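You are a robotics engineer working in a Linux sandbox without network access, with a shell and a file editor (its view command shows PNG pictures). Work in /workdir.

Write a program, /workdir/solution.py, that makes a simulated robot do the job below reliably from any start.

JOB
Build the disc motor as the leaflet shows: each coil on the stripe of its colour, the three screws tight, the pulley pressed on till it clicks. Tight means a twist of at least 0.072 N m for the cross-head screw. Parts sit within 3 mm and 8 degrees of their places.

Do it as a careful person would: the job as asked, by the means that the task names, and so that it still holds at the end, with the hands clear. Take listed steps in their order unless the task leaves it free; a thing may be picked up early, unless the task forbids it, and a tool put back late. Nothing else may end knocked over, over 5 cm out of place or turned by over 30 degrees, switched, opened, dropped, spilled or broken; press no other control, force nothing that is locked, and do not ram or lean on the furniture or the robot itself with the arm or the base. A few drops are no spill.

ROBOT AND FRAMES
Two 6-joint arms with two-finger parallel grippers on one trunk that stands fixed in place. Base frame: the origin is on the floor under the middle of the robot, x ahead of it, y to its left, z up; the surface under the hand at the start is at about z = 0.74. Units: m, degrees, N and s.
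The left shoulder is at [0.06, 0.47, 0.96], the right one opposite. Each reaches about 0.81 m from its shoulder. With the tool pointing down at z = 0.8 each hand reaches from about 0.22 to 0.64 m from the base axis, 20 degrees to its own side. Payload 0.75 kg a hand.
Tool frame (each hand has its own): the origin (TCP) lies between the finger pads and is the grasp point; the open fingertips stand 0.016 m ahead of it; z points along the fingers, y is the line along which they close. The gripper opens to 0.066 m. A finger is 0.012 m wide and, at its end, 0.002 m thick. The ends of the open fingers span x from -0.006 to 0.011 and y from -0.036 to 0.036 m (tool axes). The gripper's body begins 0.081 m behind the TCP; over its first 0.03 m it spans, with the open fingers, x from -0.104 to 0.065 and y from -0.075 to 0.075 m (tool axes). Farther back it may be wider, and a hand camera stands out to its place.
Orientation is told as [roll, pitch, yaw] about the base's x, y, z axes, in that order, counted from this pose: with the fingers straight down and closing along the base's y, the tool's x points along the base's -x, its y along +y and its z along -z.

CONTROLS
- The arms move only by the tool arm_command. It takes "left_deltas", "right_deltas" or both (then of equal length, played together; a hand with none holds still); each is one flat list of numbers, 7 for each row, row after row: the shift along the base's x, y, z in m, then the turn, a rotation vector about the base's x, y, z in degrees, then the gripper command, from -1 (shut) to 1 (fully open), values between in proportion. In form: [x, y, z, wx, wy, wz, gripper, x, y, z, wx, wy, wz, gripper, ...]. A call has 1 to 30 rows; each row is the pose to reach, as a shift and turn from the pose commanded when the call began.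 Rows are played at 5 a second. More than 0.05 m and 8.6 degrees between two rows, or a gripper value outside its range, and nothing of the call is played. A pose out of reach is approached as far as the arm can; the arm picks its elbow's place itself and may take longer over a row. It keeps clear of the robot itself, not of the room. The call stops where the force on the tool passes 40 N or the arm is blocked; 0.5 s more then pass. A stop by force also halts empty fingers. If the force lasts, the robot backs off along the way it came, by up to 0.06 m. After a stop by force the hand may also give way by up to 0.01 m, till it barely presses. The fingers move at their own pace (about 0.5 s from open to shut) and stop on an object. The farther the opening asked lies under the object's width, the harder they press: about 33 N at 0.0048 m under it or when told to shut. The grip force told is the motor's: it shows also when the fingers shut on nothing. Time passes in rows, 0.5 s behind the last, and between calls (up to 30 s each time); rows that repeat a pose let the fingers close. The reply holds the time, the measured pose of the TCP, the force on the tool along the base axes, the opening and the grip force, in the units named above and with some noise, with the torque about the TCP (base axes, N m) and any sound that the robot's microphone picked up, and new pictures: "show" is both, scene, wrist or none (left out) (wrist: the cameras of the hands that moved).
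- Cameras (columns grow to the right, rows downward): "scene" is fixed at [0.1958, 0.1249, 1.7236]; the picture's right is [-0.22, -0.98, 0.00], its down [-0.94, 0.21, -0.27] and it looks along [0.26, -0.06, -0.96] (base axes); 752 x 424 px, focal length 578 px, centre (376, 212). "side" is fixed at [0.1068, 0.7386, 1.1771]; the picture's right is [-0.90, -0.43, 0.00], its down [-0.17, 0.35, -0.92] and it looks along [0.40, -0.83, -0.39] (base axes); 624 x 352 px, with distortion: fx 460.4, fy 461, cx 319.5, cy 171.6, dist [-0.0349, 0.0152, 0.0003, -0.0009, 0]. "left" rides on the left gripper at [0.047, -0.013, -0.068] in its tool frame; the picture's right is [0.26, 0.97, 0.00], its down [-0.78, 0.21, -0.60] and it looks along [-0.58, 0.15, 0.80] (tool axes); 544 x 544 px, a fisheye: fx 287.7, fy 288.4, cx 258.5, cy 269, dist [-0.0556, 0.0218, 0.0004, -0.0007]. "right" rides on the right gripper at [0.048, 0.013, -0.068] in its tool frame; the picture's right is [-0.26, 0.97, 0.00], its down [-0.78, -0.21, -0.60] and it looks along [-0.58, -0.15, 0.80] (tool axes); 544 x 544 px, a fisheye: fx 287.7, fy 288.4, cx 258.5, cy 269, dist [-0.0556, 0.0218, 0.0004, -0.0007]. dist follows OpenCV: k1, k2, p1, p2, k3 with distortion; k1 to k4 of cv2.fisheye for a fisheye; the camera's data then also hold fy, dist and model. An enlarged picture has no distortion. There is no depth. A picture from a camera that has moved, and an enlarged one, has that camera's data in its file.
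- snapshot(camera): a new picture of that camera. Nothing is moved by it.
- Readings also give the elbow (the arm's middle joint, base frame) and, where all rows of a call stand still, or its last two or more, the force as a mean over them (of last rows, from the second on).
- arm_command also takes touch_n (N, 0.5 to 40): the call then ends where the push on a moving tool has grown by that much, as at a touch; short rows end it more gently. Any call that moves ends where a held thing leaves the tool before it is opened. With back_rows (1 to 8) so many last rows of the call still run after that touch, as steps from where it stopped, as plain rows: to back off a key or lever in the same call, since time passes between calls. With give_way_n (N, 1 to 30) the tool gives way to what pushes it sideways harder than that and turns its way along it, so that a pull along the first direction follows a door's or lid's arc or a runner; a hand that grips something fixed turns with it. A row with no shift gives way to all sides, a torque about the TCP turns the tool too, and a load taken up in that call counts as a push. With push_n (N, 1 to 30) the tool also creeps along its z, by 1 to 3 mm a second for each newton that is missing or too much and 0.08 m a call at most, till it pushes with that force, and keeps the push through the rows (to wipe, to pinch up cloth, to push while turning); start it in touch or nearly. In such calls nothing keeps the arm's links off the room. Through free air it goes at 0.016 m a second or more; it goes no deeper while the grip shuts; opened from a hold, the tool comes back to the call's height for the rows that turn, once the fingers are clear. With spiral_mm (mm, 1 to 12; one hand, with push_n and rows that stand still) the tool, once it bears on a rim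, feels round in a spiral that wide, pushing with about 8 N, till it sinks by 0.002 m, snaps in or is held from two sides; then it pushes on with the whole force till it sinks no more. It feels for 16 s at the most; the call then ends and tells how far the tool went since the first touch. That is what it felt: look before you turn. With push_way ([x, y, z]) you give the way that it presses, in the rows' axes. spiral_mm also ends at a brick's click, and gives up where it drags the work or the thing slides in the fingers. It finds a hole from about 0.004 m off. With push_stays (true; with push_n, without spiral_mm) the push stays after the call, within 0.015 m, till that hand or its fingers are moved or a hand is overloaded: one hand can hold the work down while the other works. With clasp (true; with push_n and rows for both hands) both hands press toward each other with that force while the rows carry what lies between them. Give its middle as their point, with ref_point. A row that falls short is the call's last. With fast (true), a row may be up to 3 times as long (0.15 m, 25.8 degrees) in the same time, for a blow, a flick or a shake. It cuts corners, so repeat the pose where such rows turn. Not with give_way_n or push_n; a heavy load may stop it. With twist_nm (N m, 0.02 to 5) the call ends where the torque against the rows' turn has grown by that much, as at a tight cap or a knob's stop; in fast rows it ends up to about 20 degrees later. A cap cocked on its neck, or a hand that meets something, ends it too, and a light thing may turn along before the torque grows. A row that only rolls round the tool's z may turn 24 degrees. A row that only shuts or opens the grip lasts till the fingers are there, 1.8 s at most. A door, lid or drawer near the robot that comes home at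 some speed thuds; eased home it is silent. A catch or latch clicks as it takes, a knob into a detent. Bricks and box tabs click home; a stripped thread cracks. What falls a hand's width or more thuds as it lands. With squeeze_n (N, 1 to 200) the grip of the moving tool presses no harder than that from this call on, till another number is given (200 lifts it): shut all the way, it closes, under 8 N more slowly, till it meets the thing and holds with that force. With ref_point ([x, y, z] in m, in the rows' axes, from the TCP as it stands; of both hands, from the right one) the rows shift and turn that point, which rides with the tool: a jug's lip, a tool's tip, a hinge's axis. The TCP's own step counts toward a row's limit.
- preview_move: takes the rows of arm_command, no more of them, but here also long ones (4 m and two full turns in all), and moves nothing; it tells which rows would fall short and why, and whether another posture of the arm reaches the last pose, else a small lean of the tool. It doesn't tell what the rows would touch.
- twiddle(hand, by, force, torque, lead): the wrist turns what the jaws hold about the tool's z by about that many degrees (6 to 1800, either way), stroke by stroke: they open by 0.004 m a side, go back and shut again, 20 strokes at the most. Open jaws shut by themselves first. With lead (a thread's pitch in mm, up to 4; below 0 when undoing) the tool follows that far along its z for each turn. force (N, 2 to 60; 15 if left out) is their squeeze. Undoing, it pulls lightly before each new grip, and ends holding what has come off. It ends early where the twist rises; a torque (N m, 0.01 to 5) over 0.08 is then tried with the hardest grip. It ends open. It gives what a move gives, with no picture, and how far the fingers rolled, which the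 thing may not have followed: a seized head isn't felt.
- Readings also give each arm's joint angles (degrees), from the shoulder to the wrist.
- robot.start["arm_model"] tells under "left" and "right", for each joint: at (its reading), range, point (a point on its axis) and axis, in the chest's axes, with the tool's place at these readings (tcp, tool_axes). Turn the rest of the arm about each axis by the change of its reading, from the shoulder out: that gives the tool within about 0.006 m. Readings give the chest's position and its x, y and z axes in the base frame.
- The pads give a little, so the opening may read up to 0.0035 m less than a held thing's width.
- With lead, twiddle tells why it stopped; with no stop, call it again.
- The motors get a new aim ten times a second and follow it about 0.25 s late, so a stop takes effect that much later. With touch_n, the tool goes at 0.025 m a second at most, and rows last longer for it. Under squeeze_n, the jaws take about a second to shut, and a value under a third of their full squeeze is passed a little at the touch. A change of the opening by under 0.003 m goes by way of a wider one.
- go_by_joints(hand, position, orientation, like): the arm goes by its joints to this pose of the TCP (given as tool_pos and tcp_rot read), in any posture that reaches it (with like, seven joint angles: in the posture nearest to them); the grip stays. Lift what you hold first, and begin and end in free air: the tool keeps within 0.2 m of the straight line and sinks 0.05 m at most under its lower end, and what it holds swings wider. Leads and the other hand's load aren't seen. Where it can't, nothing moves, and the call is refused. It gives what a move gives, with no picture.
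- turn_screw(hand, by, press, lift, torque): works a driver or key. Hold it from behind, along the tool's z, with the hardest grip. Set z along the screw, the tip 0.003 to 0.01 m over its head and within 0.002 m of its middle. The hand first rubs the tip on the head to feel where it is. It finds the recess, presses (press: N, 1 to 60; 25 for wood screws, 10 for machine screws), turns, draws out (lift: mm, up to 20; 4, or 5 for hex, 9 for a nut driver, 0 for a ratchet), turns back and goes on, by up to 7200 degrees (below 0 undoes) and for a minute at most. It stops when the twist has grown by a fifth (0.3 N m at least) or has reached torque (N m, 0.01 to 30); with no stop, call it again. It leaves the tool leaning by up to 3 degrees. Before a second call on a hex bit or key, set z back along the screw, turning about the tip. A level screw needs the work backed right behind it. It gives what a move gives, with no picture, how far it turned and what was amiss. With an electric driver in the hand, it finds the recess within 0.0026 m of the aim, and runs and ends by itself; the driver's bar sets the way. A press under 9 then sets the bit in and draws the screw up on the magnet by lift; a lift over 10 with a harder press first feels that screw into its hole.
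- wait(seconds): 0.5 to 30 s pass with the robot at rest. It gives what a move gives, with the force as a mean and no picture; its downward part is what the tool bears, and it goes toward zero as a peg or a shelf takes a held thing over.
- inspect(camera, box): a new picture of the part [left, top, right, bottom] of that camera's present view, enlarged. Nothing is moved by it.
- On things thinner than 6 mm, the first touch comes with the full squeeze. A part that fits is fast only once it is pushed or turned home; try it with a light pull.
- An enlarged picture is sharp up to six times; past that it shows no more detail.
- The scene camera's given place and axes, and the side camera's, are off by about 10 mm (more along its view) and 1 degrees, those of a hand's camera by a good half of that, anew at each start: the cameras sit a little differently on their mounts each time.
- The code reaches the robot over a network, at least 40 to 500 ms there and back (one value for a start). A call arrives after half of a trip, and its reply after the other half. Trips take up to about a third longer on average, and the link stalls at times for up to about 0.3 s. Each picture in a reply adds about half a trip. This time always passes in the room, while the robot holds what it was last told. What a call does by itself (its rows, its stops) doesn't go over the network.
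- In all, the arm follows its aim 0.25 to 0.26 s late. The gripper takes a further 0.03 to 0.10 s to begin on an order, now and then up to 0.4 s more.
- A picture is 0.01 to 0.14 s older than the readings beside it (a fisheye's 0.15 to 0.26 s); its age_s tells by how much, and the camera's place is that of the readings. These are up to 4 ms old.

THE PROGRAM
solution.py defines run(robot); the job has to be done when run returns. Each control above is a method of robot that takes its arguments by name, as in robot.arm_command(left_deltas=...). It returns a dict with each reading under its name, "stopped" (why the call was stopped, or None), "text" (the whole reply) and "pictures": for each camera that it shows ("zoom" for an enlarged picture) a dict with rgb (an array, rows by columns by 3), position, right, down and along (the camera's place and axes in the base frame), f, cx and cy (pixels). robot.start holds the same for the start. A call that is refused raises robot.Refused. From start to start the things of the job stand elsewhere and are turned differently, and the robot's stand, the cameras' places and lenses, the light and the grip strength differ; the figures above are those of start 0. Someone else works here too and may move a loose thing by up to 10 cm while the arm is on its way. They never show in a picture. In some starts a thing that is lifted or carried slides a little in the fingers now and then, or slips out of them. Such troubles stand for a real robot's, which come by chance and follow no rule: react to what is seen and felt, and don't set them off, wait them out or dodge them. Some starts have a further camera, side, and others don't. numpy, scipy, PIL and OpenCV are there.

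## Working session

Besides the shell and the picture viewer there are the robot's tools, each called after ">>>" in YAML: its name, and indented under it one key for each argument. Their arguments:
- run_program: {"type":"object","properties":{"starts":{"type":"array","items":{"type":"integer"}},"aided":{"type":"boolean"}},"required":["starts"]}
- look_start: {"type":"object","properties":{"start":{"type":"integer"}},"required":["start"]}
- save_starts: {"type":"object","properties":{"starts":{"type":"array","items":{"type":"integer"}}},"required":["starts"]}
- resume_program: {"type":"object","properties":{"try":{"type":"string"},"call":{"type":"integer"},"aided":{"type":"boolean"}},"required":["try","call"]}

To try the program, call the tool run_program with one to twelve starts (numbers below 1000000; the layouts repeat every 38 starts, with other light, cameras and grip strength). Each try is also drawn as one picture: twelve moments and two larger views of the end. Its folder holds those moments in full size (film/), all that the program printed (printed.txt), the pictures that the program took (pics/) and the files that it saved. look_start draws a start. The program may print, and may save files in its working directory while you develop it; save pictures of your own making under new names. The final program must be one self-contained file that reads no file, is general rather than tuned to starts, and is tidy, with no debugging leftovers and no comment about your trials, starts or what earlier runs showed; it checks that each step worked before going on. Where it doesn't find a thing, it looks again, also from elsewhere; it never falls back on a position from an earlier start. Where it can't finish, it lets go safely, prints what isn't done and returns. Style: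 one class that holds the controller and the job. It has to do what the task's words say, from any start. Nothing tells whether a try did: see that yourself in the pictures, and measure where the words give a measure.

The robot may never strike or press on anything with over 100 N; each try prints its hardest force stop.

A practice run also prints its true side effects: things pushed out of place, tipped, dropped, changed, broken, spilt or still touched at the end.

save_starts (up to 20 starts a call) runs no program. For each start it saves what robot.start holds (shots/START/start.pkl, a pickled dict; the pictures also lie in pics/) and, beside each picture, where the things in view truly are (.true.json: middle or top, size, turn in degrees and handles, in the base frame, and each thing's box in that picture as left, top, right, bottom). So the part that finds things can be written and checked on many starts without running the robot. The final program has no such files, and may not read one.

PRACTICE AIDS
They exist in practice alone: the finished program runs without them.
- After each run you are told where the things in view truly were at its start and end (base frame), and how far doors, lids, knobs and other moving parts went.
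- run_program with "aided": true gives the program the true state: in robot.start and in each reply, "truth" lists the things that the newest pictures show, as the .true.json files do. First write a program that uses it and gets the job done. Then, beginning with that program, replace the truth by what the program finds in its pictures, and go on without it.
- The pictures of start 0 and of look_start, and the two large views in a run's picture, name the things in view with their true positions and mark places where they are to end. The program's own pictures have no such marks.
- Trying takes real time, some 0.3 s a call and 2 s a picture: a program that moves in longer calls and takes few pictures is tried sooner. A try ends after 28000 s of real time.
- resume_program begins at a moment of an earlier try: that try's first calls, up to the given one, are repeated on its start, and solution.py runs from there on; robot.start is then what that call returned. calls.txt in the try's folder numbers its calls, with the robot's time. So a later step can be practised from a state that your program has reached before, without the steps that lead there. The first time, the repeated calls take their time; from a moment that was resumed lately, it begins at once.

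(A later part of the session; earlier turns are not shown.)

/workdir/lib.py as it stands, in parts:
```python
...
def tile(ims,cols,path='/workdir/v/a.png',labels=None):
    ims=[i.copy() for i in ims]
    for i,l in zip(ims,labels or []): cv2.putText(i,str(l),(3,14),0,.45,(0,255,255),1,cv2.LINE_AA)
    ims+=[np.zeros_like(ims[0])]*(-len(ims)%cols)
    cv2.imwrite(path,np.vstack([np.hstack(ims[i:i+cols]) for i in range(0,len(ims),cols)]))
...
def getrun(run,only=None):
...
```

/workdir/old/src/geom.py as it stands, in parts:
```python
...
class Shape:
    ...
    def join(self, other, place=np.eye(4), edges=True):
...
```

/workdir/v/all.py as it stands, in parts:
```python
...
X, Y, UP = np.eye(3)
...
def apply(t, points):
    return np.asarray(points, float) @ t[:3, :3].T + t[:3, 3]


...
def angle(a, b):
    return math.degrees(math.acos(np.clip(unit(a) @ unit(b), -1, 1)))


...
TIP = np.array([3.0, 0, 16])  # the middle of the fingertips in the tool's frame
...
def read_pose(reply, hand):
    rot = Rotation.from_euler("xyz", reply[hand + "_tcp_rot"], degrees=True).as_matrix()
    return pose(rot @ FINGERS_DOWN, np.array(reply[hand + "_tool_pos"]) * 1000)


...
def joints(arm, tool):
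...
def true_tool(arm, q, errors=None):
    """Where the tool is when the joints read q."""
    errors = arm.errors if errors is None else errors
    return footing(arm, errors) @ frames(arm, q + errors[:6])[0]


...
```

```bash
cd /workdir && cat > v/q1.py <<'E'
exec(open('/workdir/lib.py').read())
run=sys.argv[1]; a,b=int(sys.argv[2]),int(sys.argv[3])
L=getrun(run,list(range(a,b+1)))
for n,name,k,r,aims in L.calls[a-1:b]:
    if name!='arm_command': print(n,name); continue
    h='left' if 'left_deltas' in k else 'right'; arm=[x for x in L.arms if x.hand==h][0]; rows=np.reshape(k[h+'_deltas'],(-1,7))
    T=true_tool(arm,joints(arm,read_pose(r,h)))
    print(n,h,len(rows),'t%.0f'%r['time_s'],'tip',apply(T,TIP).round(1),'tilt %.1f'%angle(T[:3,2],-UP),'q',np.degrees(joints(arm,read_pose(r,h))).round(1),'gap %.1f'%(r[h+'_finger_gap']*1000),r[h+'_wrist_force'],r['stopped'] and r['stopped'][:60])
ims=[cv2.resize(((v.raw[...,::-1]/255.)**.7*255).astype('u1'),(400,400)) for v in L.views]
tile(ims,4,labels=[v.n for v in L.views])
E
python3 v/q1.py 034_start26 558 587
```

```text
558 inspect
559 right 6 t1032 tip [446.3 -29.  818.3] tilt 4.0 q [  50.3  -21.7   29.9   -1.7   76.3 -152.1] gap 18.5 [9.8, 11.3, -0.2] None
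560 right 3 t1033 tip [446.6 -28.8 820.1] tilt 4.0 q [  50.3  -21.7   29.5   -1.7   76.7 -152.1] gap 18.5 [-6.7, -7.9, -1.1] None
561 right 3 t1034 tip [445.5 -28.7 817.6] tilt 3.8 q [  50.3  -21.5   29.6   -1.7   76.6 -152. ] gap 18.5 [9.2, 9.9, -0.7] None
562 right 9 t1037 tip [440.9 -31.  817.4] tilt 4.1 q [ 50.4 -21.6  29.8  -1.5  76.2 -13.7] gap 8.1 [11.2, 14.9, 2.3] None
563 right 6 t1038 tip [441.4 -25.9 818. ] tilt 3.9 q [ 50.4 -21.5  29.6  -1.7  76.6 124.9] gap 8.2 [-6.1, -5.7, 0.5] None
564 right 3 t1040 tip [442.7 -25.7 817.8] tilt 3.9 q [ 50.4 -21.5  29.6  -1.6  76.5 148.2] gap 8.1 [10.0, 12.4, -0.2] None
565 right 9 t1042 tip [440.  -30.6 817.5] tilt 4.0 q [ 50.4 -21.7  30.   -1.7  76.2  10. ] gap 19.0 [-3.8, -2.1, -2.2] None
566 right 6 t1044 tip [444.1 -28.5 817.8] tilt 4.0 q [  50.5  -21.7   30.    -1.5   76.3 -128.7] gap 19.0 [3.9, 4.9, 0.4] None
567 right 3 t1045 tip [444.3 -27.8 817.9] tilt 3.9 q [  50.4  -21.7   29.9   -1.5   76.4 -151.7] gap 19.0 [-6.4, -6.8, -2.0] None
568 inspect
569 right 9 t1048 tip [441.2 -30.6 817.5] tilt 4.3 q [ 50.4 -21.7  30.   -1.5  76.  -13.7] gap 7.7 [10.6, 12.4, 0.5] None
570 right 6 t1050 tip [441.2 -26.5 818.1] tilt 3.8 q [ 50.4 -21.6  29.8  -1.6  76.6 124.9] gap 7.6 [-6.7, -6.6, 0.1] None
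571 right 3 t1051 tip [442.1 -26.6 818.2] tilt 3.7 q [ 50.4 -21.6  29.8  -1.5  76.7 148.3] gap 7.6 [-8.6, -9.9, 0.3] None
572 right 9 t1054 tip [439.  -30.9 817.5] tilt 3.9 q [ 50.4 -21.7  30.1  -1.5  76.3  10.3] gap 18.4 [12.2, 16.2, 0.1] None
573 right 6 t1055 tip [443.9 -28.8 818.1] tilt 3.9 q [  50.4  -21.7   30.    -1.4   76.4 -128.4] gap 18.4 [5.2, 7.4, -1.7] None
574 right 3 t1057 tip [443.8 -27.8 820.3] tilt 3.8 q [  50.4  -21.8   29.7   -1.5   76.9 -151.6] gap 18.4 [-6.7, -7.5, -1.2] None
575 inspect
576 right 3 t1058 tip [444.4 -27.5 817.5] tilt 3.9 q [  50.4  -21.5   29.6   -1.4   76.6 -151.7] gap 18.7 [14.2, 17.2, 3.3] None
577 right 9 t1060 tip [440.7 -30.9 817.4] tilt 4.1 q [ 50.4 -21.5  29.7  -1.3  76.3 -13.7] gap 7.9 [8.9, 11.3, -0.3] None
578 right 6 t1062 tip [441.5 -25.8 817.6] tilt 3.9 q [ 50.4 -21.5  29.7  -1.4  76.5 124.9] gap 7.9 [10.4, 13.6, 1.2] None
579 right 3 t1064 tip [442.5 -25.8 817.6] tilt 3.9 q [ 50.4 -21.5  29.8  -1.4  76.4 148.2] gap 7.9 [-5.8, -7.0, -0.8] None
580 right 9 t1066 tip [431.4 -30.  814.6] tilt 2.8 q [ 50.9 -21.6  30.3  -1.1  77.2  11.1] gap 19.0 [-1.2, 1.5, 1.8] None
581 right 6 t1068 tip [443.7 -36.9 814.7] tilt 2.4 q [  49.9  -21.6   30.4   -1.4   77.5 -128.5] gap 17.8 [-16.8, -20.1, -2.2] None
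582 right 3 t1069 tip [445.3 -35.4 815. ] tilt 2.6 q [  49.9  -21.5   30.1   -1.6   77.4 -151.8] gap 18.3 [-0.2, -1.8, 0.5] None
583 inspect
584 right 6 t1071 tip [445.2 -36.5 839.2] tilt 2.5 q [  49.8  -22.7   27.8   -1.6   81.  -151.8] gap 18.8 [-1.9, -1.6, -2.4] None
585 right 6 t1075 tip [444.3 -30.8 833.6] tilt 3.7 q [  50.3  -23.    29.5   -1.8   78.3 -152. ] gap 18.8 [-8.0, -10.6, -2.3] None
586 snapshot
587 inspect
```

View /workdir/v/a.png

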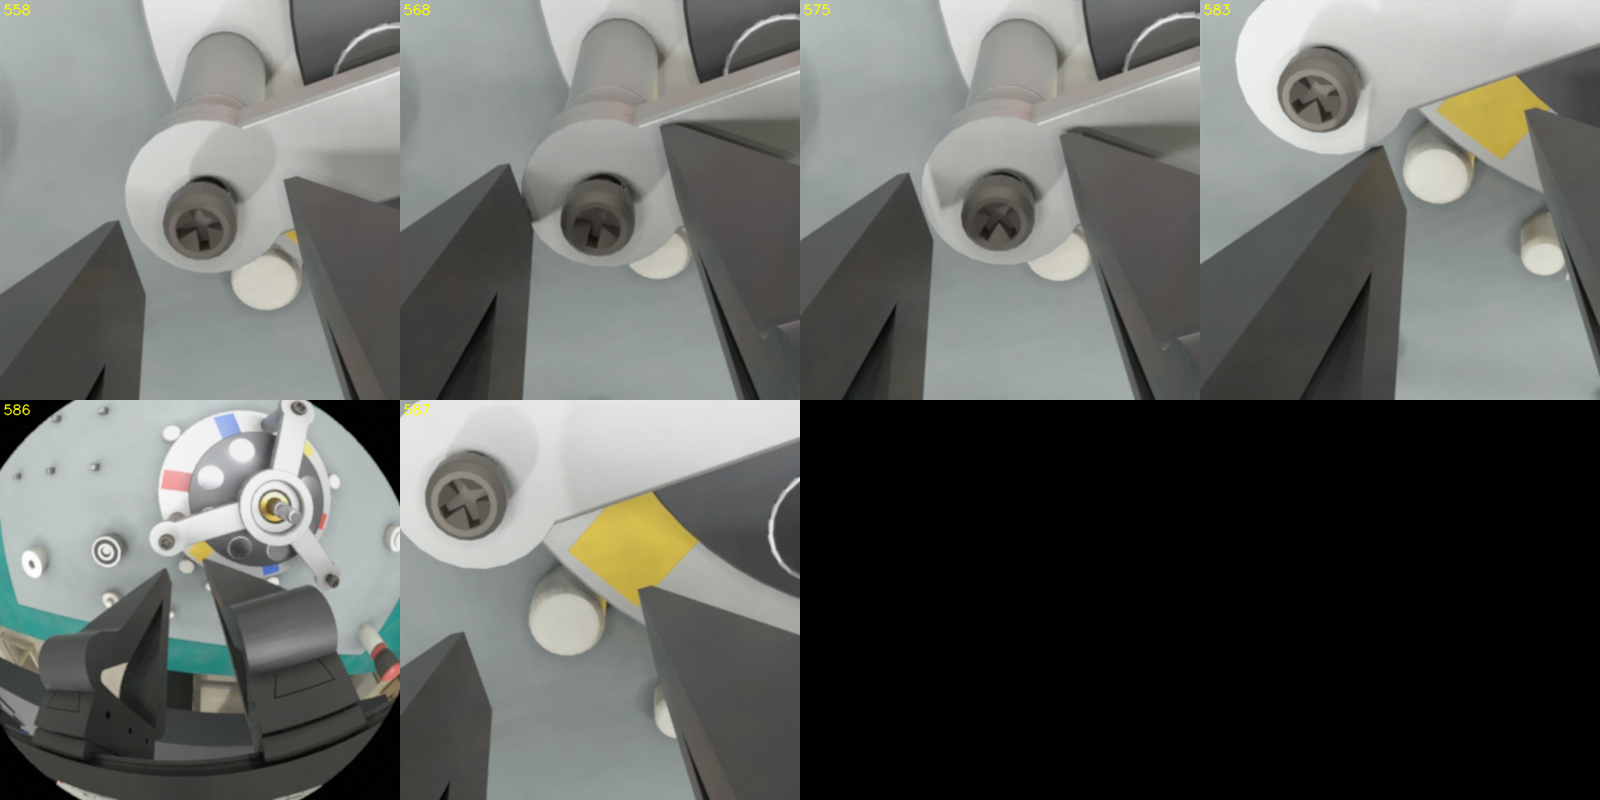

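```bash
cd /workdir && cat > v/q2.py <<'E'
import re,glob,sys,numpy as np
for f in sorted(glob.glob('/workdir/runs/%s*/notes.txt'%sys.argv[1])):
    out=[];cur=None
    for l in open(f):
        w=l.replace('[',' ').replace(']',' ').split()
        if len(w)<3: continue
        if w[2]=='fan': cur=dict(n=w[0],t=int(w[1][1:]),fan=' '.join(w[3:7]),h=[],z=[],z2=[],lug=[],miss=0,end='',off=[]); out.append(cur)
        if cur is None or cur['end']: continue
        if w[2]=='lug': cur['lug'].append(float(w[3]))
        if w[2]=='screw': cur['h'].append(float(w[4]))
        if w[2]=='at' and w[3]=='head': cur['z'].append(float(w[6]))
        if w[2]=='stroke': cur['z2'].append(float(w[-1])); cur['miss']+=float(w[4])<6.5; cur['off'].append(np.hypot(float(w[-3]),float(w[-2])))
        if w[2]=='SETBACK': cur['end']='FAIL'; cur['dt']=int(w[1][1:])-cur['t']
        if w[2]=='CHECKPOINT': cur['end']='ok'; cur['dt']=int(w[1][1:])-cur['t']
    for c in out:
        if c['h']: print(f.split('/')[-2][-7:],c['n'].rjust(4),c['fan'].ljust(18),c['end'].ljust(4),'dt',c.get('dt'),'n',len(c['h']),'h %.1f>%.1f'%(c['h'][0],c['h'][-1]),'miss',c['miss'],'lug %.2f min %.2f'%(np.median(c['lug']),min(c['lug'])),'z %.1f z2 %.1f off %.1f max %.1f'%(np.median(c['z'] or [0]),np.median(c['z2'] or [0]),np.median(c['off'] or [0]),max(c['off'] or [0])))
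E
python3 v/q2.py 034; python3 v/q2.py 033
```

```text
start26  408 right 32 50 100    ok   dt 318 n 29 h 4.7>0.1 miss 0 lug 0.48 min 0.39 z 1.9 z2 2.1 off 2.7 max 4.7
start26  555 right 4 150 300    FAIL dt 49 n 3 h 5.3>3.8 miss 0 lug 0.51 min 0.14 z 0.7 z2 0.9 off 0.7 max 0.7
start27  413 right 4 150 300    ok   dt 205 n 17 h 4.4>-0.8 miss 5 lug 0.65 min 0.51 z 1.0 z2 2.2 off 1.3 max 9.2
start27  527 right 4 150 300    ok   dt 145 n 11 h 5.4>0.3 miss 0 lug 0.48 min 0.45 z 1.6 z2 1.8 off 0.9 max 1.7
start27  611 right 0 150 300    ok   dt 128 n 12 h 5.5>0.1 miss 0 lug 0.51 min 0.47 z 0.8 z2 0.8 off 0.9 max 1.9
start28  456 right 32 50 100    ok   dt 317 n 28 h 5.0>-0.1 miss 0 lug 0.54 min 0.48 z 1.3 z2 1.6 off 1.8 max 4.6
start28  589 right 4 150 300    FAIL dt 40 n 2 h 5.4>4.5 miss 0 lug 0.61 min 0.18 z 1.1 z2 0.6 off 1.0 max 1.2
start29  455 right 26 50 100    ok   dt 336 n 27 h 4.9>-0.1 miss 0 lug 0.53 min 0.47 z 1.7 z2 1.5 off 0.3 max 1.6
start29  586 right 4 150 300    FAIL dt 130 n 8 h 5.5>0.5 miss 0 lug 0.65 min 0.06 z 1.6 z2 1.8 off 0.9 max 1.8
start29  656 right 4 150 300    FAIL dt 186 n 13 h 0.7>0.4 miss 13 lug 0.59 min 0.18 z 1.9 z2 3.1 off 6.3 max 7.0
start29  764 right 4 150 300    FAIL dt 27 n 1 h 0.9>0.9 miss 1 lug 0.38 min 0.04 z 2.5 z2 3.7 off 5.7 max 5.7
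start30  425 right 38 40 80     ok   dt 342 n 32 h 4.9>-0.4 miss 0 lug 0.48 min 0.44 z 1.2 z2 1.2 off 3.8 max 5.4
start30  579 left 4 150 300     ok   dt 273 n 26 h 5.3>0.6 miss 18 lug 0.66 min 0.52 z 0.6 z2 1.4 off 5.6 max 7.5
start30  746 left 4 150 300     FAIL dt 68 n 5 h 0.7>1.1 miss 5 lug 0.60 min 0.22 z 0.8 z2 2.4 off 5.5 max 6.3
start30  788 left 4 150 300     FAIL dt 255 n 24 h 0.9>0.5 miss 24 lug 0.68 min 0.34 z 0.4 z2 4.6 off 3.9 max 9.1
start30  937 left 4 150 300     FAIL dt 203 n 16 h 0.8>0.7 miss 16 lug 0.66 min 0.35 z 7.5 z2 13.4 off 2.8 max 6.5
start30 1062 left 32 50 100     ok   dt 30 n 3 h -0.2>-0.3 miss 0 lug 0.68 min 0.67 z 1.0 z2 1.7 off 0.9 max 1.2
start30 1078 right 4 150 300    ok   dt 142 n 11 h 5.8>-0.1 miss 0 lug 0.53 min 0.46 z 1.7 z2 2.2 off 1.7 max 2.5
start31  470 left 44 40 90      FAIL dt 198 n 18 h 4.6>1.8 miss 1 lug 0.46 min 0.14 z 0.9 z2 2.1 off 2.1 max 4.5
start31  542 left 38 40 90      FAIL dt 20 n 1 h 1.2>1.2 miss 0 lug 0.53 min 0.43 z 1.3 z2 1.9 off 1.3 max 1.3
start31  553 left 44 40 90      FAIL dt 133 n 11 h 1.4>0.6 miss 3 lug 0.51 min 0.30 z 1.3 z2 2.6 off 1.4 max 6.1
start31  625 left 44 40 90      FAIL dt 61 n 5 h 0.2>0.5 miss 1 lug 0.47 min 0.29 z 1.2 z2 2.4 off 1.0 max 4.1
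start32  445 right 32 50 100    ok   dt 315 n 27 h 5.2>-0.2 miss 0 lug 0.60 min 0.53 z 1.4 z2 1.5 off 1.2 max 1.8
start32  576 right 4 150 300    FAIL dt 54 n 3 h 5.6>4.0 miss 0 lug 0.63 min 0.12 z 1.0 z2 0.8 off 1.1 max 1.4
start33  570 right 4 150 300    FAIL dt 58 n 3 h 4.3>3.4 miss 1 lug 0.58 min 0.11 z -1.0 z2 -0.2 off 2.8 max 6.0
start33  600 right 4 150 300    FAIL dt 20 n 1 h 2.9>2.9 miss 0 lug 0.53 min 0.41 z 0.6 z2 1.5 off 3.2 max 3.2
start33  613 right 4 150 300    FAIL dt 38 n 2 h 2.1>1.1 miss 1 lug 0.58 min 0.40 z 1.3 z2 2.6 off 3.1 max 5.5
start33  635 right 4 150 300    FAIL dt 86 n 7 h 0.6>1.2 miss 3 lug 0.52 min 0.38 z 1.0 z2 2.3 off 2.3 max 9.3
start33  691 right 4 150 300    ok   dt 24 n 3 h -0.2>-0.5 miss 0 lug 0.61 min 0.59 z 1.2 z2 2.1 off 1.3 max 1.4
start33  708 right 0 150 300    ok   dt 119 n 10 h 5.4>0.3 miss 0 lug 0.50 min 0.48 z 1.4 z2 1.4 off 1.5 max 2.1
start33  786 right 0 150 300    ok   dt 125 n 11 h 5.7>-0.1 miss 0 lug 0.50 min 0.46 z 1.4 z2 1.3 off 1.0 max 1.4
start34  551 right 32 50 90     ok   dt 338 n 29 h 4.5>-0.2 miss 0 lug 0.55 min 0.51 z 1.5 z2 1.9 off 2.4 max 4.0
start34  698 right 4 150 300    ok   dt 365 n 26 h 5.6>0.7 miss 18 lug 0.57 min 0.50 z 2.2 z2 2.7 off 5.1 max 8.1
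start34  910 right 4 150 300    ok   dt 349 n 26 h 0.7>0.6 miss 26 lug 0.60 min 0.53 z 2.3 z2 3.7 off 6.7 max 8.2
start34 1115 right 4 150 300    FAIL dt 63 n 4 h 0.9>0.6 miss 4 lug 0.60 min 0.21 z 2.8 z2 3.7 off 6.3 max 7.0
start34 1151 right 4 150 300    ok   dt 344 n 26 h 0.7>0.7 miss 26 lug 0.62 min 0.57 z 2.4 z2 3.4 off 6.7 max 7.8
start34 1354 left 4 150 300     ok   dt 55 n 4 h 1.0>0.7 miss 1 lug 0.63 min 0.56 z 3.6 z2 2.6 off 2.9 max 3.7
start34 1383 right 0 150 300    ok   dt 353 n 26 h 5.9>0.8 miss 17 lug 0.65 min 0.47 z 1.3 z2 1.5 off 7.1 max 8.3
start34 1585 right 0 150 300    ok   dt 42 n 4 h 0.9>0.3 miss 1 lug 0.55 min 0.43 z 1.3 z2 1.4 off 2.2 max 8.1
start35  412 right 32 50 100    ok   dt 301 n 29 h 5.0>-0.2 miss 0 lug 0.56 min 0.50 z 1.0 z2 1.1 off 1.5 max 3.2
start35  534 right 4 150 300    FAIL dt 140 n 10 h 5.5>0.6 miss 1 lug 0.57 min 0.21 z 1.5 z2 1.8 off 1.2 max 7.6
start35  619 right 4 150 300    ok   dt 51 n 5 h 0.9>0.4 miss 2 lug 0.58 min 0.56 z 2.1 z2 2.9 off 2.3 max 4.7
start35  651 right 0 150 300    ok   dt 113 n 10 h 5.7>0.2 miss 0 lug 0.50 min 0.44 z 0.7 z2 0.6 off 1.2 max 2.2
start36  376 right 4 150 300    ok   dt 217 n 18 h 4.9>0.1 miss 7 lug 0.67 min 0.58 z 0.6 z2 1.8 off 2.2 max 6.7
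start36  509 right 4 150 300    FAIL dt 143 n 11 h 5.0>0.1 miss 3 lug 0.59 min 0.48 z 1.1 z2 1.6 off 1.0 max 5.9
start36  598 right 4 150 300    ok   dt 53 n 5 h 0.6>0.4 miss 2 lug 0.58 min 0.51 z 1.8 z2 2.4 off 3.8 max 7.2
start37  445 right 32 40 90     ok   dt 276 n 28 h 4.9>-0.2 miss 0 lug 0.54 min 0.49 z 0.8 z2 1.1 off 2.2 max 5.0
start37  555 right 4 150 300    FAIL dt 62 n 4 h 5.5>3.6 miss 0 lug 0.57 min 0.21 z 0.4 z2 0.9 off 1.5 max 2.2
start37  590 right 4 150 300    FAIL dt 16 n 1 h -2.1>-2.1 miss 1 lug 0.39 min 0.37 z 0.3 z2 -0.4 off 1.6 max 1.6
_start1  107 right 0 150 300    ok   dt 141 n 11 h 5.7>0.5 miss 0 lug 0.54 min 0.49 z 0.9 z2 1.4 off 1.1 max 2.6
_start1  185 right 4 150 300    ok   dt 140 n 11 h 5.5>0.6 miss 0 lug 0.64 min 0.58 z 1.3 z2 1.6 off 1.1 max 1.7
start11  261 right 26 60 100    FAIL dt 325 n 25 h 5.5>-1.4 miss 2 lug 0.46 min 0.42 z 1.7 z2 1.2 off 2.9 max 5.2
start16  104 right 0 150 300    ok   dt 202 n 17 h 5.0>0.1 miss 6 lug 0.48 min 0.43 z 1.2 z2 1.3 off 2.5 max 7.2
start16  233 right 0 150 300    ok   dt 160 n 14 h 4.8>0.5 miss 2 lug 0.52 min 0.49 z 1.3 z2 1.2 off 1.8 max 6.6
start22  140 right 0 150 300    ok   dt 172 n 11 h 5.2>0.6 miss 1 lug 0.66 min 0.49 z 0.8 z2 1.0 off 1.2 max 2.3
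_start5  151 right 38 50 90     ok   dt 321 n 29 h 5.0>-0.1 miss 0 lug 0.58 min 0.51 z 1.4 z2 1.2 off 2.3 max 3.7
_start9   96 right 4 150 300    ok   dt 147 n 10 h 5.7>0.9 miss 0 lug 0.61 min 0.58 z 1.1 z2 1.2 off 1.1 max 2.5
_start9  176 left 38 40 90           dt None n 29 h 4.8>0.0 miss 0 lug 0.71 min 0.67 z 1.1 z2 1.7 off 1.6 max 2.5
```

```bash
cd /workdir && cat > v/q3.py <<'E'
import re,glob,sys,numpy as np
wrap=lambda a,p:(a+p/2)%p-p/2
for f in sorted(glob.glob('/workdir/runs/03[34]*/notes.txt')):
    out=[];cur=None
    for l in open(f):
        w=l.replace('[',' ').replace(']',' ').split()
        if len(w)<3: continue
        if w[2]=='fan': cur=dict(n=w[0],fan=' '.join(w[3:7]),s=[],end='',last=None); out.append(cur)
        if cur is None or cur['end']: continue
        if w[2]=='screw':
            if cur['last'] is None: cur['h0']=float(w[4])
            else: cur['s'].append((*cur['last'],-float(w[6]),float(w[4])))
        if w[2]=='stroke': cur['last']=(int(w[3]),float(w[4]))
        if w[2] in('SETBACK','CHECKPOINT'): cur['end']=w[2][0]
    for c in out:
        if c.get('h0',0)>4 and len(c['s'])>6:
            txt=[];tot=0
            for sw,gap,d,h in c['s']:
                adv=sw+wrap(d-sw+15,90)-15 if sw<=100 and sw>60 or sw==300 else wrap(d-sw+35,90)+sw-35
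                if sw==140 and abs(d)<6: adv=d
                tot+=adv; txt.append('%d%s%s'%(adv,'' if sw in(300,100,90,80) else '/%d'%sw,'!' if gap<6.5 else ''))
            big=int(c['fan'].split()[-1])==300
            print(f.split('/')[-2][-2:],c['fan'].ljust(16),c['end'],'h0 %.1f tot %d:'%(c['h0'],tot),' '.join(txt[:14] if big else txt[-11:]))
E
python3 v/q3.py
```

```text
t1 right 0 150 300  C h0 5.7 tot 2172: 293 277 302 292 294 301 296 109/140 3/140 0/40
t1 right 4 150 300  C h0 5.5 tot 2181: 304 292 290 301 301 291 298 99/140 1/140 0/40
11 right 26 60 100  S h0 5.5 tot 2162: 98 101 101 58/60 59/60 100 103 62/60 56/60 62/60 63!
16 right 0 150 300  C h0 5.0 tot 2189: 293 294 299 302 295 299 304 100/140 0/140! 0/140! 0/140! 0/140! -3/140! 0/140!
16 right 0 150 300  C h0 4.8 tot 2185: 300 294 299 301 295 299 142/140 142/140 108/140 3/140! -3/140! 1/140 0/40
22 right 0 150 300  C h0 5.2 tot 2186: 307 293 300 306 295 298 302 76/140! 4/140 0/40
t5 right 38 50 90   C h0 5.0 tot 2176: 89 90 91 90 66/60 37/60 64/60 53/60 51/60 0/60 1/40
t9 right 4 150 300  C h0 5.7 tot 2368: 297 295 298 301 294 299 302 278 0/40
t9 left 38 40 90     h0 4.8 tot 2161: 90 90 88 91 59/60 60/60 58/60 62/60 49/60 1/60 0/40
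26 right 32 50 100  C h0 4.7 tot 2193: 97 66/60 58/60 56/60 67/60 56/60 57/60 26/60 16/60 0/60 0/40
27 right 4 150 300  C h0 4.4 tot 2548: 295 302 293 299 305 295 141/140 130/140 120/140 79/140! 98/140! 3/140! 99/140! 77/140!
27 right 4 150 300  C h0 5.4 tot 2194: 294 300 301 294 297 294 301 108/140 1/140 0/40
27 right 0 150 300  C h0 5.5 tot 2182: 297 293 300 299 296 298 141/140 142/140 110/140 1/140 0/40
28 right 32 50 100  C h0 5.0 tot 2178: 102 54/60 62/60 62/60 56/60 62/60 61/60 55/60 63/60 0/60 0/40
29 right 26 50 100  C h0 4.9 tot 2182: 98 100 102 61/60 61/60 101 59/60 56/60 46/60 0/60 4/40
29 right 4 150 300  S h0 5.5 tot 1991: 317 279 297 244 264 294 292
30 right 38 40 80   C h0 4.9 tot 2186: 79 81 82 66/60 53/60 61/60 66/60 54/60 32/60 0/60 0/40
30 left 4 150 300   C h0 5.3 tot 2386: 298 295 298 298 300 301 300 106/140 0/140! 0/140! 0/140! 0/140! 0/140! 1/140!
30 right 4 150 300  C h0 5.8 tot 2189: 296 298 302 295 293 294 303 99/140 4/140 0/40
31 left 44 40 90    S h0 4.6 tot 1513: 73 87 90 89 91 89 89 90 87 80 89
32 right 32 50 100  C h0 5.2 tot 2181: 99 98 98 93 64/60 59/60 55/60 65/60 55/60 0/60 0/40
33 right 0 150 300  C h0 5.4 tot 2089: 299 299 293 297 295 303 297 3/140 0/40
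33 right 0 150 300  C h0 5.7 tot 2192: 308 294 298 305 295 298 141/140 246 2/140 1/40
34 right 32 50 90   C h0 4.5 tot 2177: 91 90 90 68/60 54/60 62/60 62/60 57/60 59/60 1/60 1/40
34 right 4 150 300  C h0 5.6 tot 2697: 296 301 273! 295 297 295 290 291 103/140 79/140! 3/140! -2/140! 0/140! 96/140!
34 right 0 150 300  C h0 5.9 tot 2268: 296 304 294 293 305 295 137/140 140/140 103/140 1/140! -4/140! -3/140! 5/140! 5/140!
35 right 32 50 100  C h0 5.0 tot 2239: 99 59/60 59/60 63/60 58/60 59/60 62/60 58/60 17/60 1/60 1/40
35 right 4 150 300  S h0 5.5 tot 2216: 294 301 296 297 305 296 298 129/140 -3/140!
35 right 0 150 300  C h0 5.7 tot 2176: 298 301 298 297 302 295 298 83/140 0/40
36 right 4 150 300  C h0 4.9 tot 2445: 303 293 288 299 296 292 292 107/140 -3/140! 5/140! 78/140! 83/140! 102/140! 3/140!
36 right 4 150 300  S h0 5.0 tot 2183: 293 297 291 300 295 298 303 104/140 0/140! -1/140!
37 right 32 40 90   C h0 4.9 tot 2175: 90 91 91 89 92 63/60 89 58/60 54/60 6/60 0/40
```

```bash
cd /workdir && sed -n '/ fan /,$p' runs/034_start31/notes.txt | awk '/made out/{c++} c<2{print}' | grep 'lug\|stroke\|SETB\|work\|fan\|STOP' | cut -c1-120 | tail -32; cat > v/q4.py <<'E'
exec(open('/workdir/lib.py').read())
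run=sys.argv[1]; ns=[int(a) for a in sys.argv[2:]]
L=getrun(run,ns)
ims=[cv2.resize(((v.raw[...,::-1]/255.)**.7*255).astype('u1'),(380,380)) for v in L.views]
tile(ims,4,labels=[v.n for v in L.views])
E
python3 v/q4.py 034_start31 $(grep ' lug ' runs/034_start31/notes.txt | awk '$1>470 && $1<612{print $1}' | awk 'NR%4==1 || (NR>16 && NR<22)' | head -12); sed -n '/^def post_top_shape/,/^def [a-z]*_shape/p;/^def head_shape/,/^def [a-z]*_shape/p' src/d_kit.py; sed -n '/^def best_fit/,/^def /p;/^def fit(/,/^def /p' src/b_view.py
```

```text
495 t887  lug 0.4 162 [ 0.55 -1.51 -0.26]
496 t892  stroke 90 7.7 33.2 0.02 [ 0.51 -1.54  1.42]
498 t896  lug 0.31 157 [ 1.8  -0.84 -0.21]
500 t902  stroke 90 7.7 32.9 0.04 [ 0.16 -1.76  1.99]
502 t906  lug 0.5 154 [ 0.45 -0.12 -0.04]
503 t911  stroke 90 7.8 32.8 0.06 [ 0.06 -1.75  1.69]
505 t916  lug 0.51 154 [ 0.54 -0.62 -0.07]
506 t920  stroke 90 7.7 32.9 -0.04 [-0.62 -1.85  1.97]
508 t925  lug 0.39 146 [ 2.56  0.84 -1.18]
509 t930  stroke 90 7.8 33.0 0.02 [-0.53 -2.13  2.76]
511 t934  lug 0.44 150 [ 0.04  1.41 -0.14]
514 t942  stroke 90 7.7 32.8 -0.0 [-0.38 -2.59  2.19]
516 t946  lug 0.43 153 [0.61 0.7  0.01]
518 t952  stroke 90 7.8 32.9 -0.01 [-0.72 -1.93  2.36]
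520 t956  lug 0.59 148 [-0.48  0.07  0.13]
523 t964  stroke 90 7.9 32.6 0.07 [-0.12 -2.74  2.44]
525 t968  lug 0.61 141 [-1.85  1.51  0.2 ]
529 t977  stroke 90 7.7 33.0 0.04 [ 1.54 -0.62  2.39]
531 t981  lug 0.46 143 [-2.07 -0.39  1.4 ]
533 t987  stroke 90 7.4 33.5 -0.03 [3.86 2.24 1.36]
535 t992  lug 0.39 142 [1.88 0.06 1.11]
536 t996  stroke 90 7.4 32.8 -0.07 [3.96 2.23 2.07]
538 t1001  lug 0.44 149 [ 1.44 -0.52  0.6 ]
539 t1006  stroke 90 0.0 23.8 0.06 [-1.04 -2.12  2.28]
541 t1010  lug 0.14 137 [-4.   -0.53  0.79]
542 t1012 SETBACK RuntimeError("the screw at 0 degrees can't be made out") 
542 t1012 fan left 38 40 90 10.84
544 t1015  work 0.27 0.27 409 [ 5.64 -0.05 -2.44  0.27 -2.3  -0.82]
544 t1015  work 0.36 0.39 416 [ 5.94 -2.7  -0.3   0.61 -2.81  0.07]
545 t1015  lug 0.63 183 [ 5.15 -2.06 -2.85]
550 t1026  stroke 90 8.0 32.6 -0.02 [1.1  0.7  1.86]
552 t1030  lug 0.43 124 [4.12 1.52 0.19]
def head_shape():
    return lathe([(0, 5.8)] + HEAD, ANY, 24, quiet=(0, 2, 3, 6))


def rotor_shape():
def post_top_shape():
    """A post with the plate's arm on it."""
    return joined(lug_shape(), lathe([(7, -48), (7, 0)], PLAIN, 20, quiet=(0, 1)),
                  lathe([(4, 3), (2.77, 3), (2.77, -5)], ANY, 20, quiet=(0, 2)))


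def driver_shape():
def fit(shape, guess, views, firm, searches, count=200, prior=None):
    """The pose at which a shape's edges lie on those in the views, held by a prior. Searches tells, pass by pass,
    how many mm from the guess they are looked for."""
    at, prior = guess, guess if prior is None else prior
    for search in searches:
        traces = [trace(shape, at, view, int(np.clip(search * view.focal[0] / np.linalg.norm(at[:3, 3] - view.at[:3, 3]), 3, 60)),
                        count) for view in views]
        traces = [t for t in traces if t]
        if not traces:
            return Record(at=guess, score=0.0, count=0, info=np.zeros((6, 6)))
        rates = [slopes(t, at) for t in traces]
        for share in np.geomspace(1 / 2, 1 / 7, 6):
            info, push = np.zeros((6, 6)), np.zeros(6)
            for traced, rate in zip(traces, rates):
                spread = max(0.8, traced.search * share)
                pull, miss = pulls(traced, at, spread)
                total = pull.sum(1)
                weighted = rate.T / (total + 0.15) * min(1.0, 120 / len(total)) / spread ** 2
                info += weighted * total @ rate
                push += weighted @ (pull * miss).sum(1)
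            at = nudge(at, np.linalg.solve(info + firm, push + firm @ offset(prior, at)))
    support = np.concatenate([pulls(t, at, max(1.0, t.search / 7))[0].max(1) for t in traces])
    return Record(at=at, score=support.mean(), count=len(support), info=info)


def likeness(shape, at, view):
def best_fit(shape, guesses, views, firm, searches, count=200, merit=None):
    """Fits many guesses roughly, and fewer and fewer of them more finely. Firm may be a function of the guess, and merit
    gives a fit its score where the edges alone shouldn't."""
    tries = [Record(prior=guess, at=guess, firm=firm(guess) if callable(firm) else firm) for guess in guesses]
    for search in searches:
        rough = count if search == searches[-1] else count // 2
        for one in tries:
            vars(one).update(vars(fit(shape, one.at, views, one.firm, (search,), rough, one.prior)))
            one.score = merit(one) if merit and views else one.score
        tries = sorted(tries, key=lambda one: -one.score)[:max(2, len(tries) // 2)]
    return tries[0]
```

View /workdir/v/a.png

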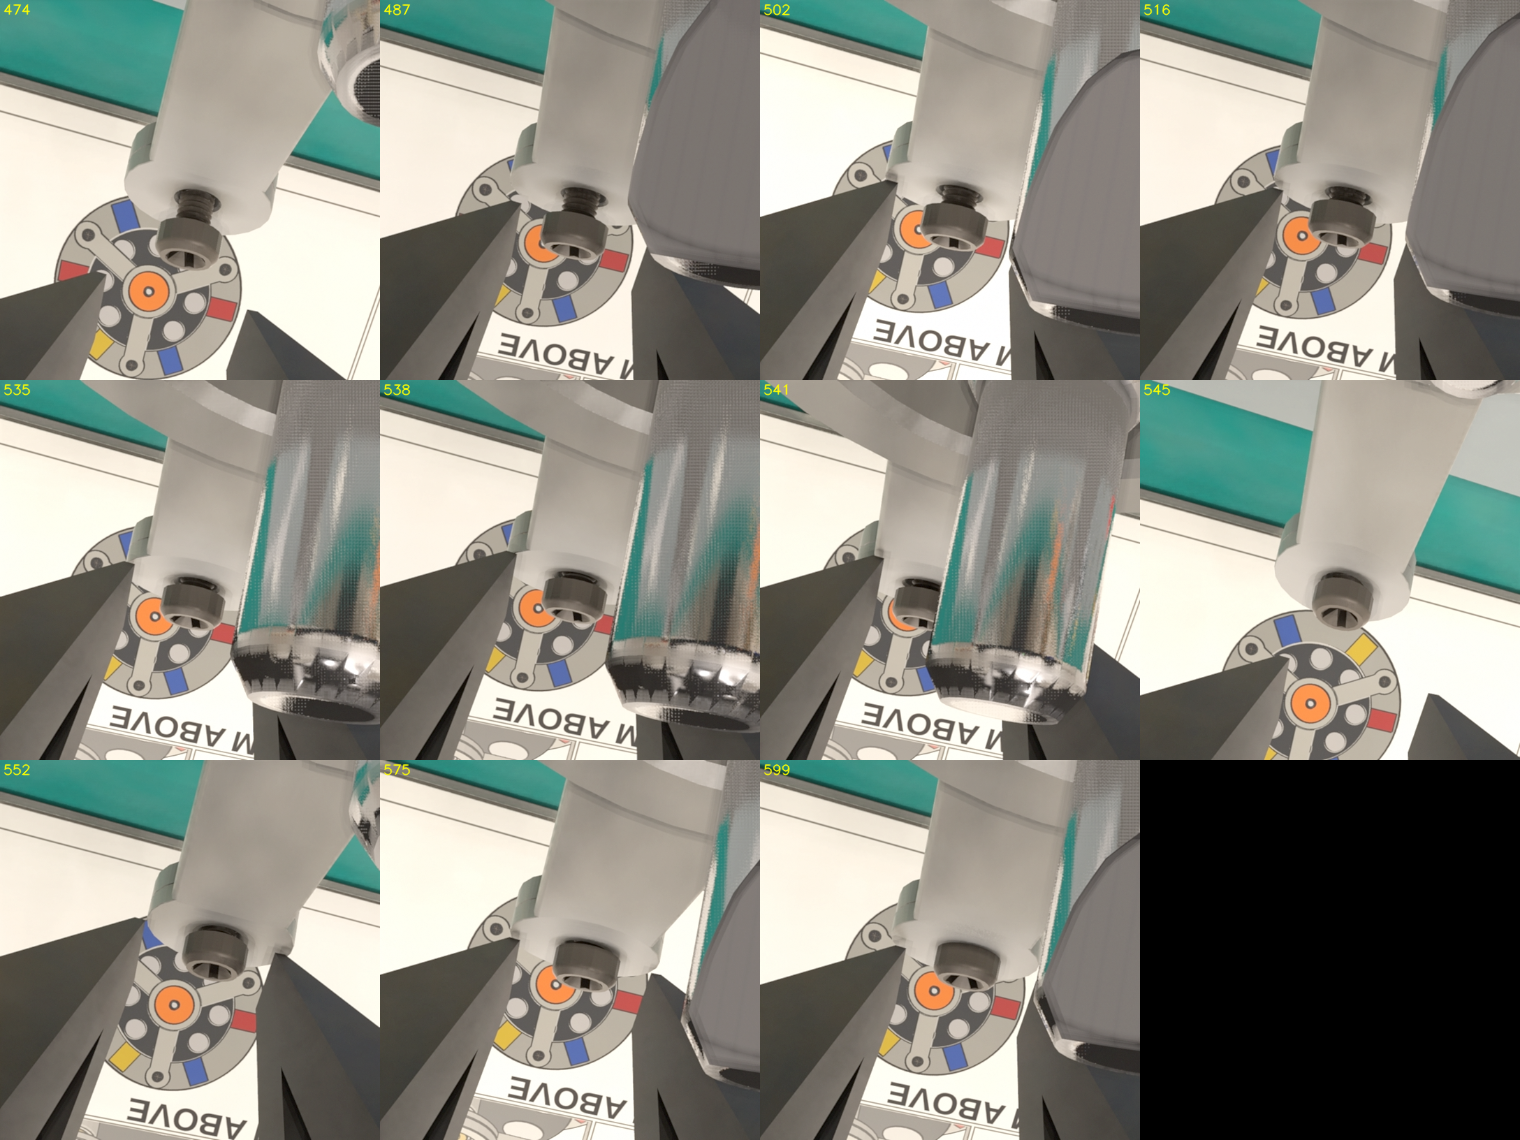

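```bash
cd /workdir && for s in 30; do echo == $s; sed -n '/PLAN driver/,$p' runs/034_start$s/notes.txt | awk '/get where/{c++} c<1{print}' | grep -v 'settle\| lug\|examine\|at grip\| gap\| hold\|over' | cut -c1-150 | awk 'NR<42 || NR>66' ; done;  echo == 36; grep -B14 -m1 'get where' runs/034_start36/notes.txt | cut -c1-200; python3 v/q4.py 034_start30 $(sed -n '/PLAN driver/,$p' runs/034_start30/notes.txt | grep ' work ' | awk '{print $1-1, $1}' | uniq | sed -n '4,7p')
```

```text
== 30
1166 t2009 PLAN driver right 7.3 35.5 [ 43. -47.  85. -26.  75. 135.] 35.0
1169 t2020 CHECKPOINT 
1169 t2020 PLAN driver right 6.62 32.2 [  25.  -40.   73.   14.   91. -167.] 35.0
1178 t2056  work 0.22 0.27 441 [ 2.75  2.4  -4.39 -0.64  0.82  0.  ]
1178 t2056  work 0.66 0.71 483 [ 2.72 -4.65 -0.33  0.16  0.49 -4.66]
1180 t2056  head 0.81 134 [0.45 0.46 0.71] [ 2.96 -3.24 -0.74]
1180 t2056  cross -0.32 0.0 []
1188 t2067    dip [-0.41 -1.71 -1.42] [-1.6 -0.6 -1.9]
1189 t2068    dip [-0.34 -1.54 -1.42] [3.9 3.8 0.6]
1190 t2071  twist 37.0 [-7.8 -8.8 -2.7] [ 0.23 -0.35  0.31] [ 2.09 -0.14  1.48]
1194 t2076  head 0.83 134 [0.46 0.47 0.72] [ 2.49 -4.64 -0.52]
1194 t2076  cross -28.58 28.26 []
1196 t2086  work 0.24 0.33 383 [ 2.09 -2.77 -0.29  1.22  0.75 -1.56]
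1196 t2086  work 0.62 0.69 369 [ 3.81 -6.76  0.44 -0.1   0.34 -4.88]
1198 t2086  head 0.73 133 [-0.27  0.09  0.28] [ 3.94 -6.44  0.67]
1198 t2086  cross 44.88 0.0 []
1206 t2097    dip [-2.55  0.49  0.75] [-1.3 -1.4 -1.9]
1207 t2098    dip [-2.43  0.54  0.72] [0.7 0.4 2.5]
1208 t2101  twist 37.0 [1.8 0.8 0.8] [-0.22 -0.16  0.38] [ 2.45 -1.27  0.78]
1212 t2106  head 0.75 133 [-0.6   0.21  0.05] [ 3.68 -6.84  0.79]
1212 t2106  cross 17.34 27.54 []
1215 t2125  work 0.3 0.0 0 [-4.31  0.39 -1.75  0.87  0.34 -0.21]
1215 t2125  work 0.31 0.0 0 [-7.3   2.45 -7.07  2.12  3.72  0.44]
1218 t2130    dip [2.57 0.81 5.04] [ 2.3  0.1 10.8]
1219 t2131    dip [2.47 0.83 5.13] [-2.  -1.7 15.4]
1222 t2132  work 0.29 0.0 0 [-3.38  0.07 -3.45  0.79  0.58 -0.52]
1222 t2132  work 0.3 0.0 0 [ -7.12   2.46 -13.01   2.19   6.33   0.14]
1227 t2138    dip [2.19 0.75 6.28] [ 7.8  3.  12.6]
1228 t2140    dip [1.85 0.74 6.28] [ 5.8  2.  16.7]
1231 t2141  work 0.29 0.0 0 [-3.81  0.14 -3.62  0.58  0.64 -0.46]
1231 t2141  work 0.29 0.0 0 [ -7.77   2.78 -11.6    2.45   6.12   0.26]
1233 t2144    dip [1.44 1.32 5.45] [ 1.9 -0.3 13.3]
1234 t2145    dip [0.27 1.12 5.45] [ 3.3  1.7 13.7]
1237 t2146  work 0.28 0.0 0 [-3.46  0.05 -2.77  0.75  0.54 -0.48]
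1237 t2146  work 0.29 0.0 0 [-5.17  0.8  -7.95  1.28  3.74 -0.25]
1240 t2150    dip [1.83 1.08 5.76] [-7.8 -3.  10.2]
1241 t2151    dip [1.44 0.89 5.65] [-1.1 -1.3 15.8]
1244 t2152  work 0.31 0.0 0 [-2.97 -0.36 -3.5   0.15  0.25 -0.66]
1244 t2152  work 0.35 0.0 0 [-0.81 -3.17 -4.56  2.24  0.8  -3.38]
1249 t2159    dip [1.72 0.77 4.5 ] [-8.7 -3.3  7.6]
1250 t2160    dip [-0.08  0.5   4.39] [ 3.7  1.4 14.7]
1309 t2218  work 0.28 0.0 0 [-3.95 -1.93 -1.08  3.24  0.63 -2.78]
1316 t2227    dip [-0.01  0.01  5.91] [-1.9 -1.2 11.7]
1317 t2228    dip [-3.67 -0.56  5.51] [ 0.6 -0.4 17.7]
1320 t2229  work 0.21 0.0 0 [-3.6  -0.25 -2.82  0.86 -0.28 -0.75]
1320 t2229  work 0.28 0.0 0 [ -7.77  -1.7  -11.13   1.06   1.16  -2.24]
1328 t2239    dip [3.69 2.38 7.52] [-9.9 -3.7 16.7]
1329 t2240    dip [3.7  2.33 7.5 ] [-6.9 -4.5 21.1]
1332 t2242  work 0.21 0.02 393 [-2.92 -1.14 -4.13  0.37 -0.03 -0.99]
1332 t2242  work 0.3 0.01 389 [ -5.64  -3.   -10.27   0.95   1.34  -2.87]
1340 t2252    dip [0.8  2.13 6.37] [10.5  4.7 14. ]
1341 t2253    dip [0.89 2.21 6.33] [-8.7 -5.7 20.1]
1342 t2254 CHECKPOINT 
1343 t2257 ASTRAY [  4.39   5.06 -13.8    0.98  -3.26  -1.  ]
1345 t2260 ASTRAY [  5.54   3.73 -14.48   0.88  -3.18  -1.03]
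1347 t2262 ASTRAY [  6.21   4.98 -12.2    1.07  -3.65  -1.03]
== 36
649 t1108 examine 2 screw right 0.25 159 [-4.72 -0.89  8.18] [0.07 0.34 0.94]
649 t1108 examine 0.8 screw right 0.33 163 [2.26 2.21 2.1 ] [-0.31  0.28  0.91]
649 t1108 examine 3.0 screw right 0.3 156 [-6.04 -1.79 10.68] [0.02 0.31 0.95]
649 t1108 CHECKPOINT 
654 t1124 found screw [ 37. -27.   3.] [ 0.89  0.2  -0.41]
654 t1124 CHECKPOINT 
654 t1124 SETBACK RuntimeError('no grip is found for the screw') 
654 t1124 CHECKPOINT 
659 t1169 found screw [-35.  17.   3.] [ 0.73  0.68 -0.01]
659 t1169 CHECKPOINT 
659 t1169 PLAN screw left 16.6 [-35.  17.   3.] tilt 90 w 9.2 [-46. -10.  25. -29.  76. -83.] [-61. -18.  42.  10.  53. 107.] the screw at 240 degrees
661 t1208 ASTRAY [ 5.77 -0.91 13.25 -1.43 -1.02  0.07]
663 t1210 ASTRAY [ 7.22  0.46 13.39 -1.18 -0.65  0.3 ]
665 t1213 ASTRAY [ 7.7   0.88 13.17 -1.04 -0.79  0.19]
666 t1214 SETBACK RuntimeError("the left arm doesn't get where it should") 
```

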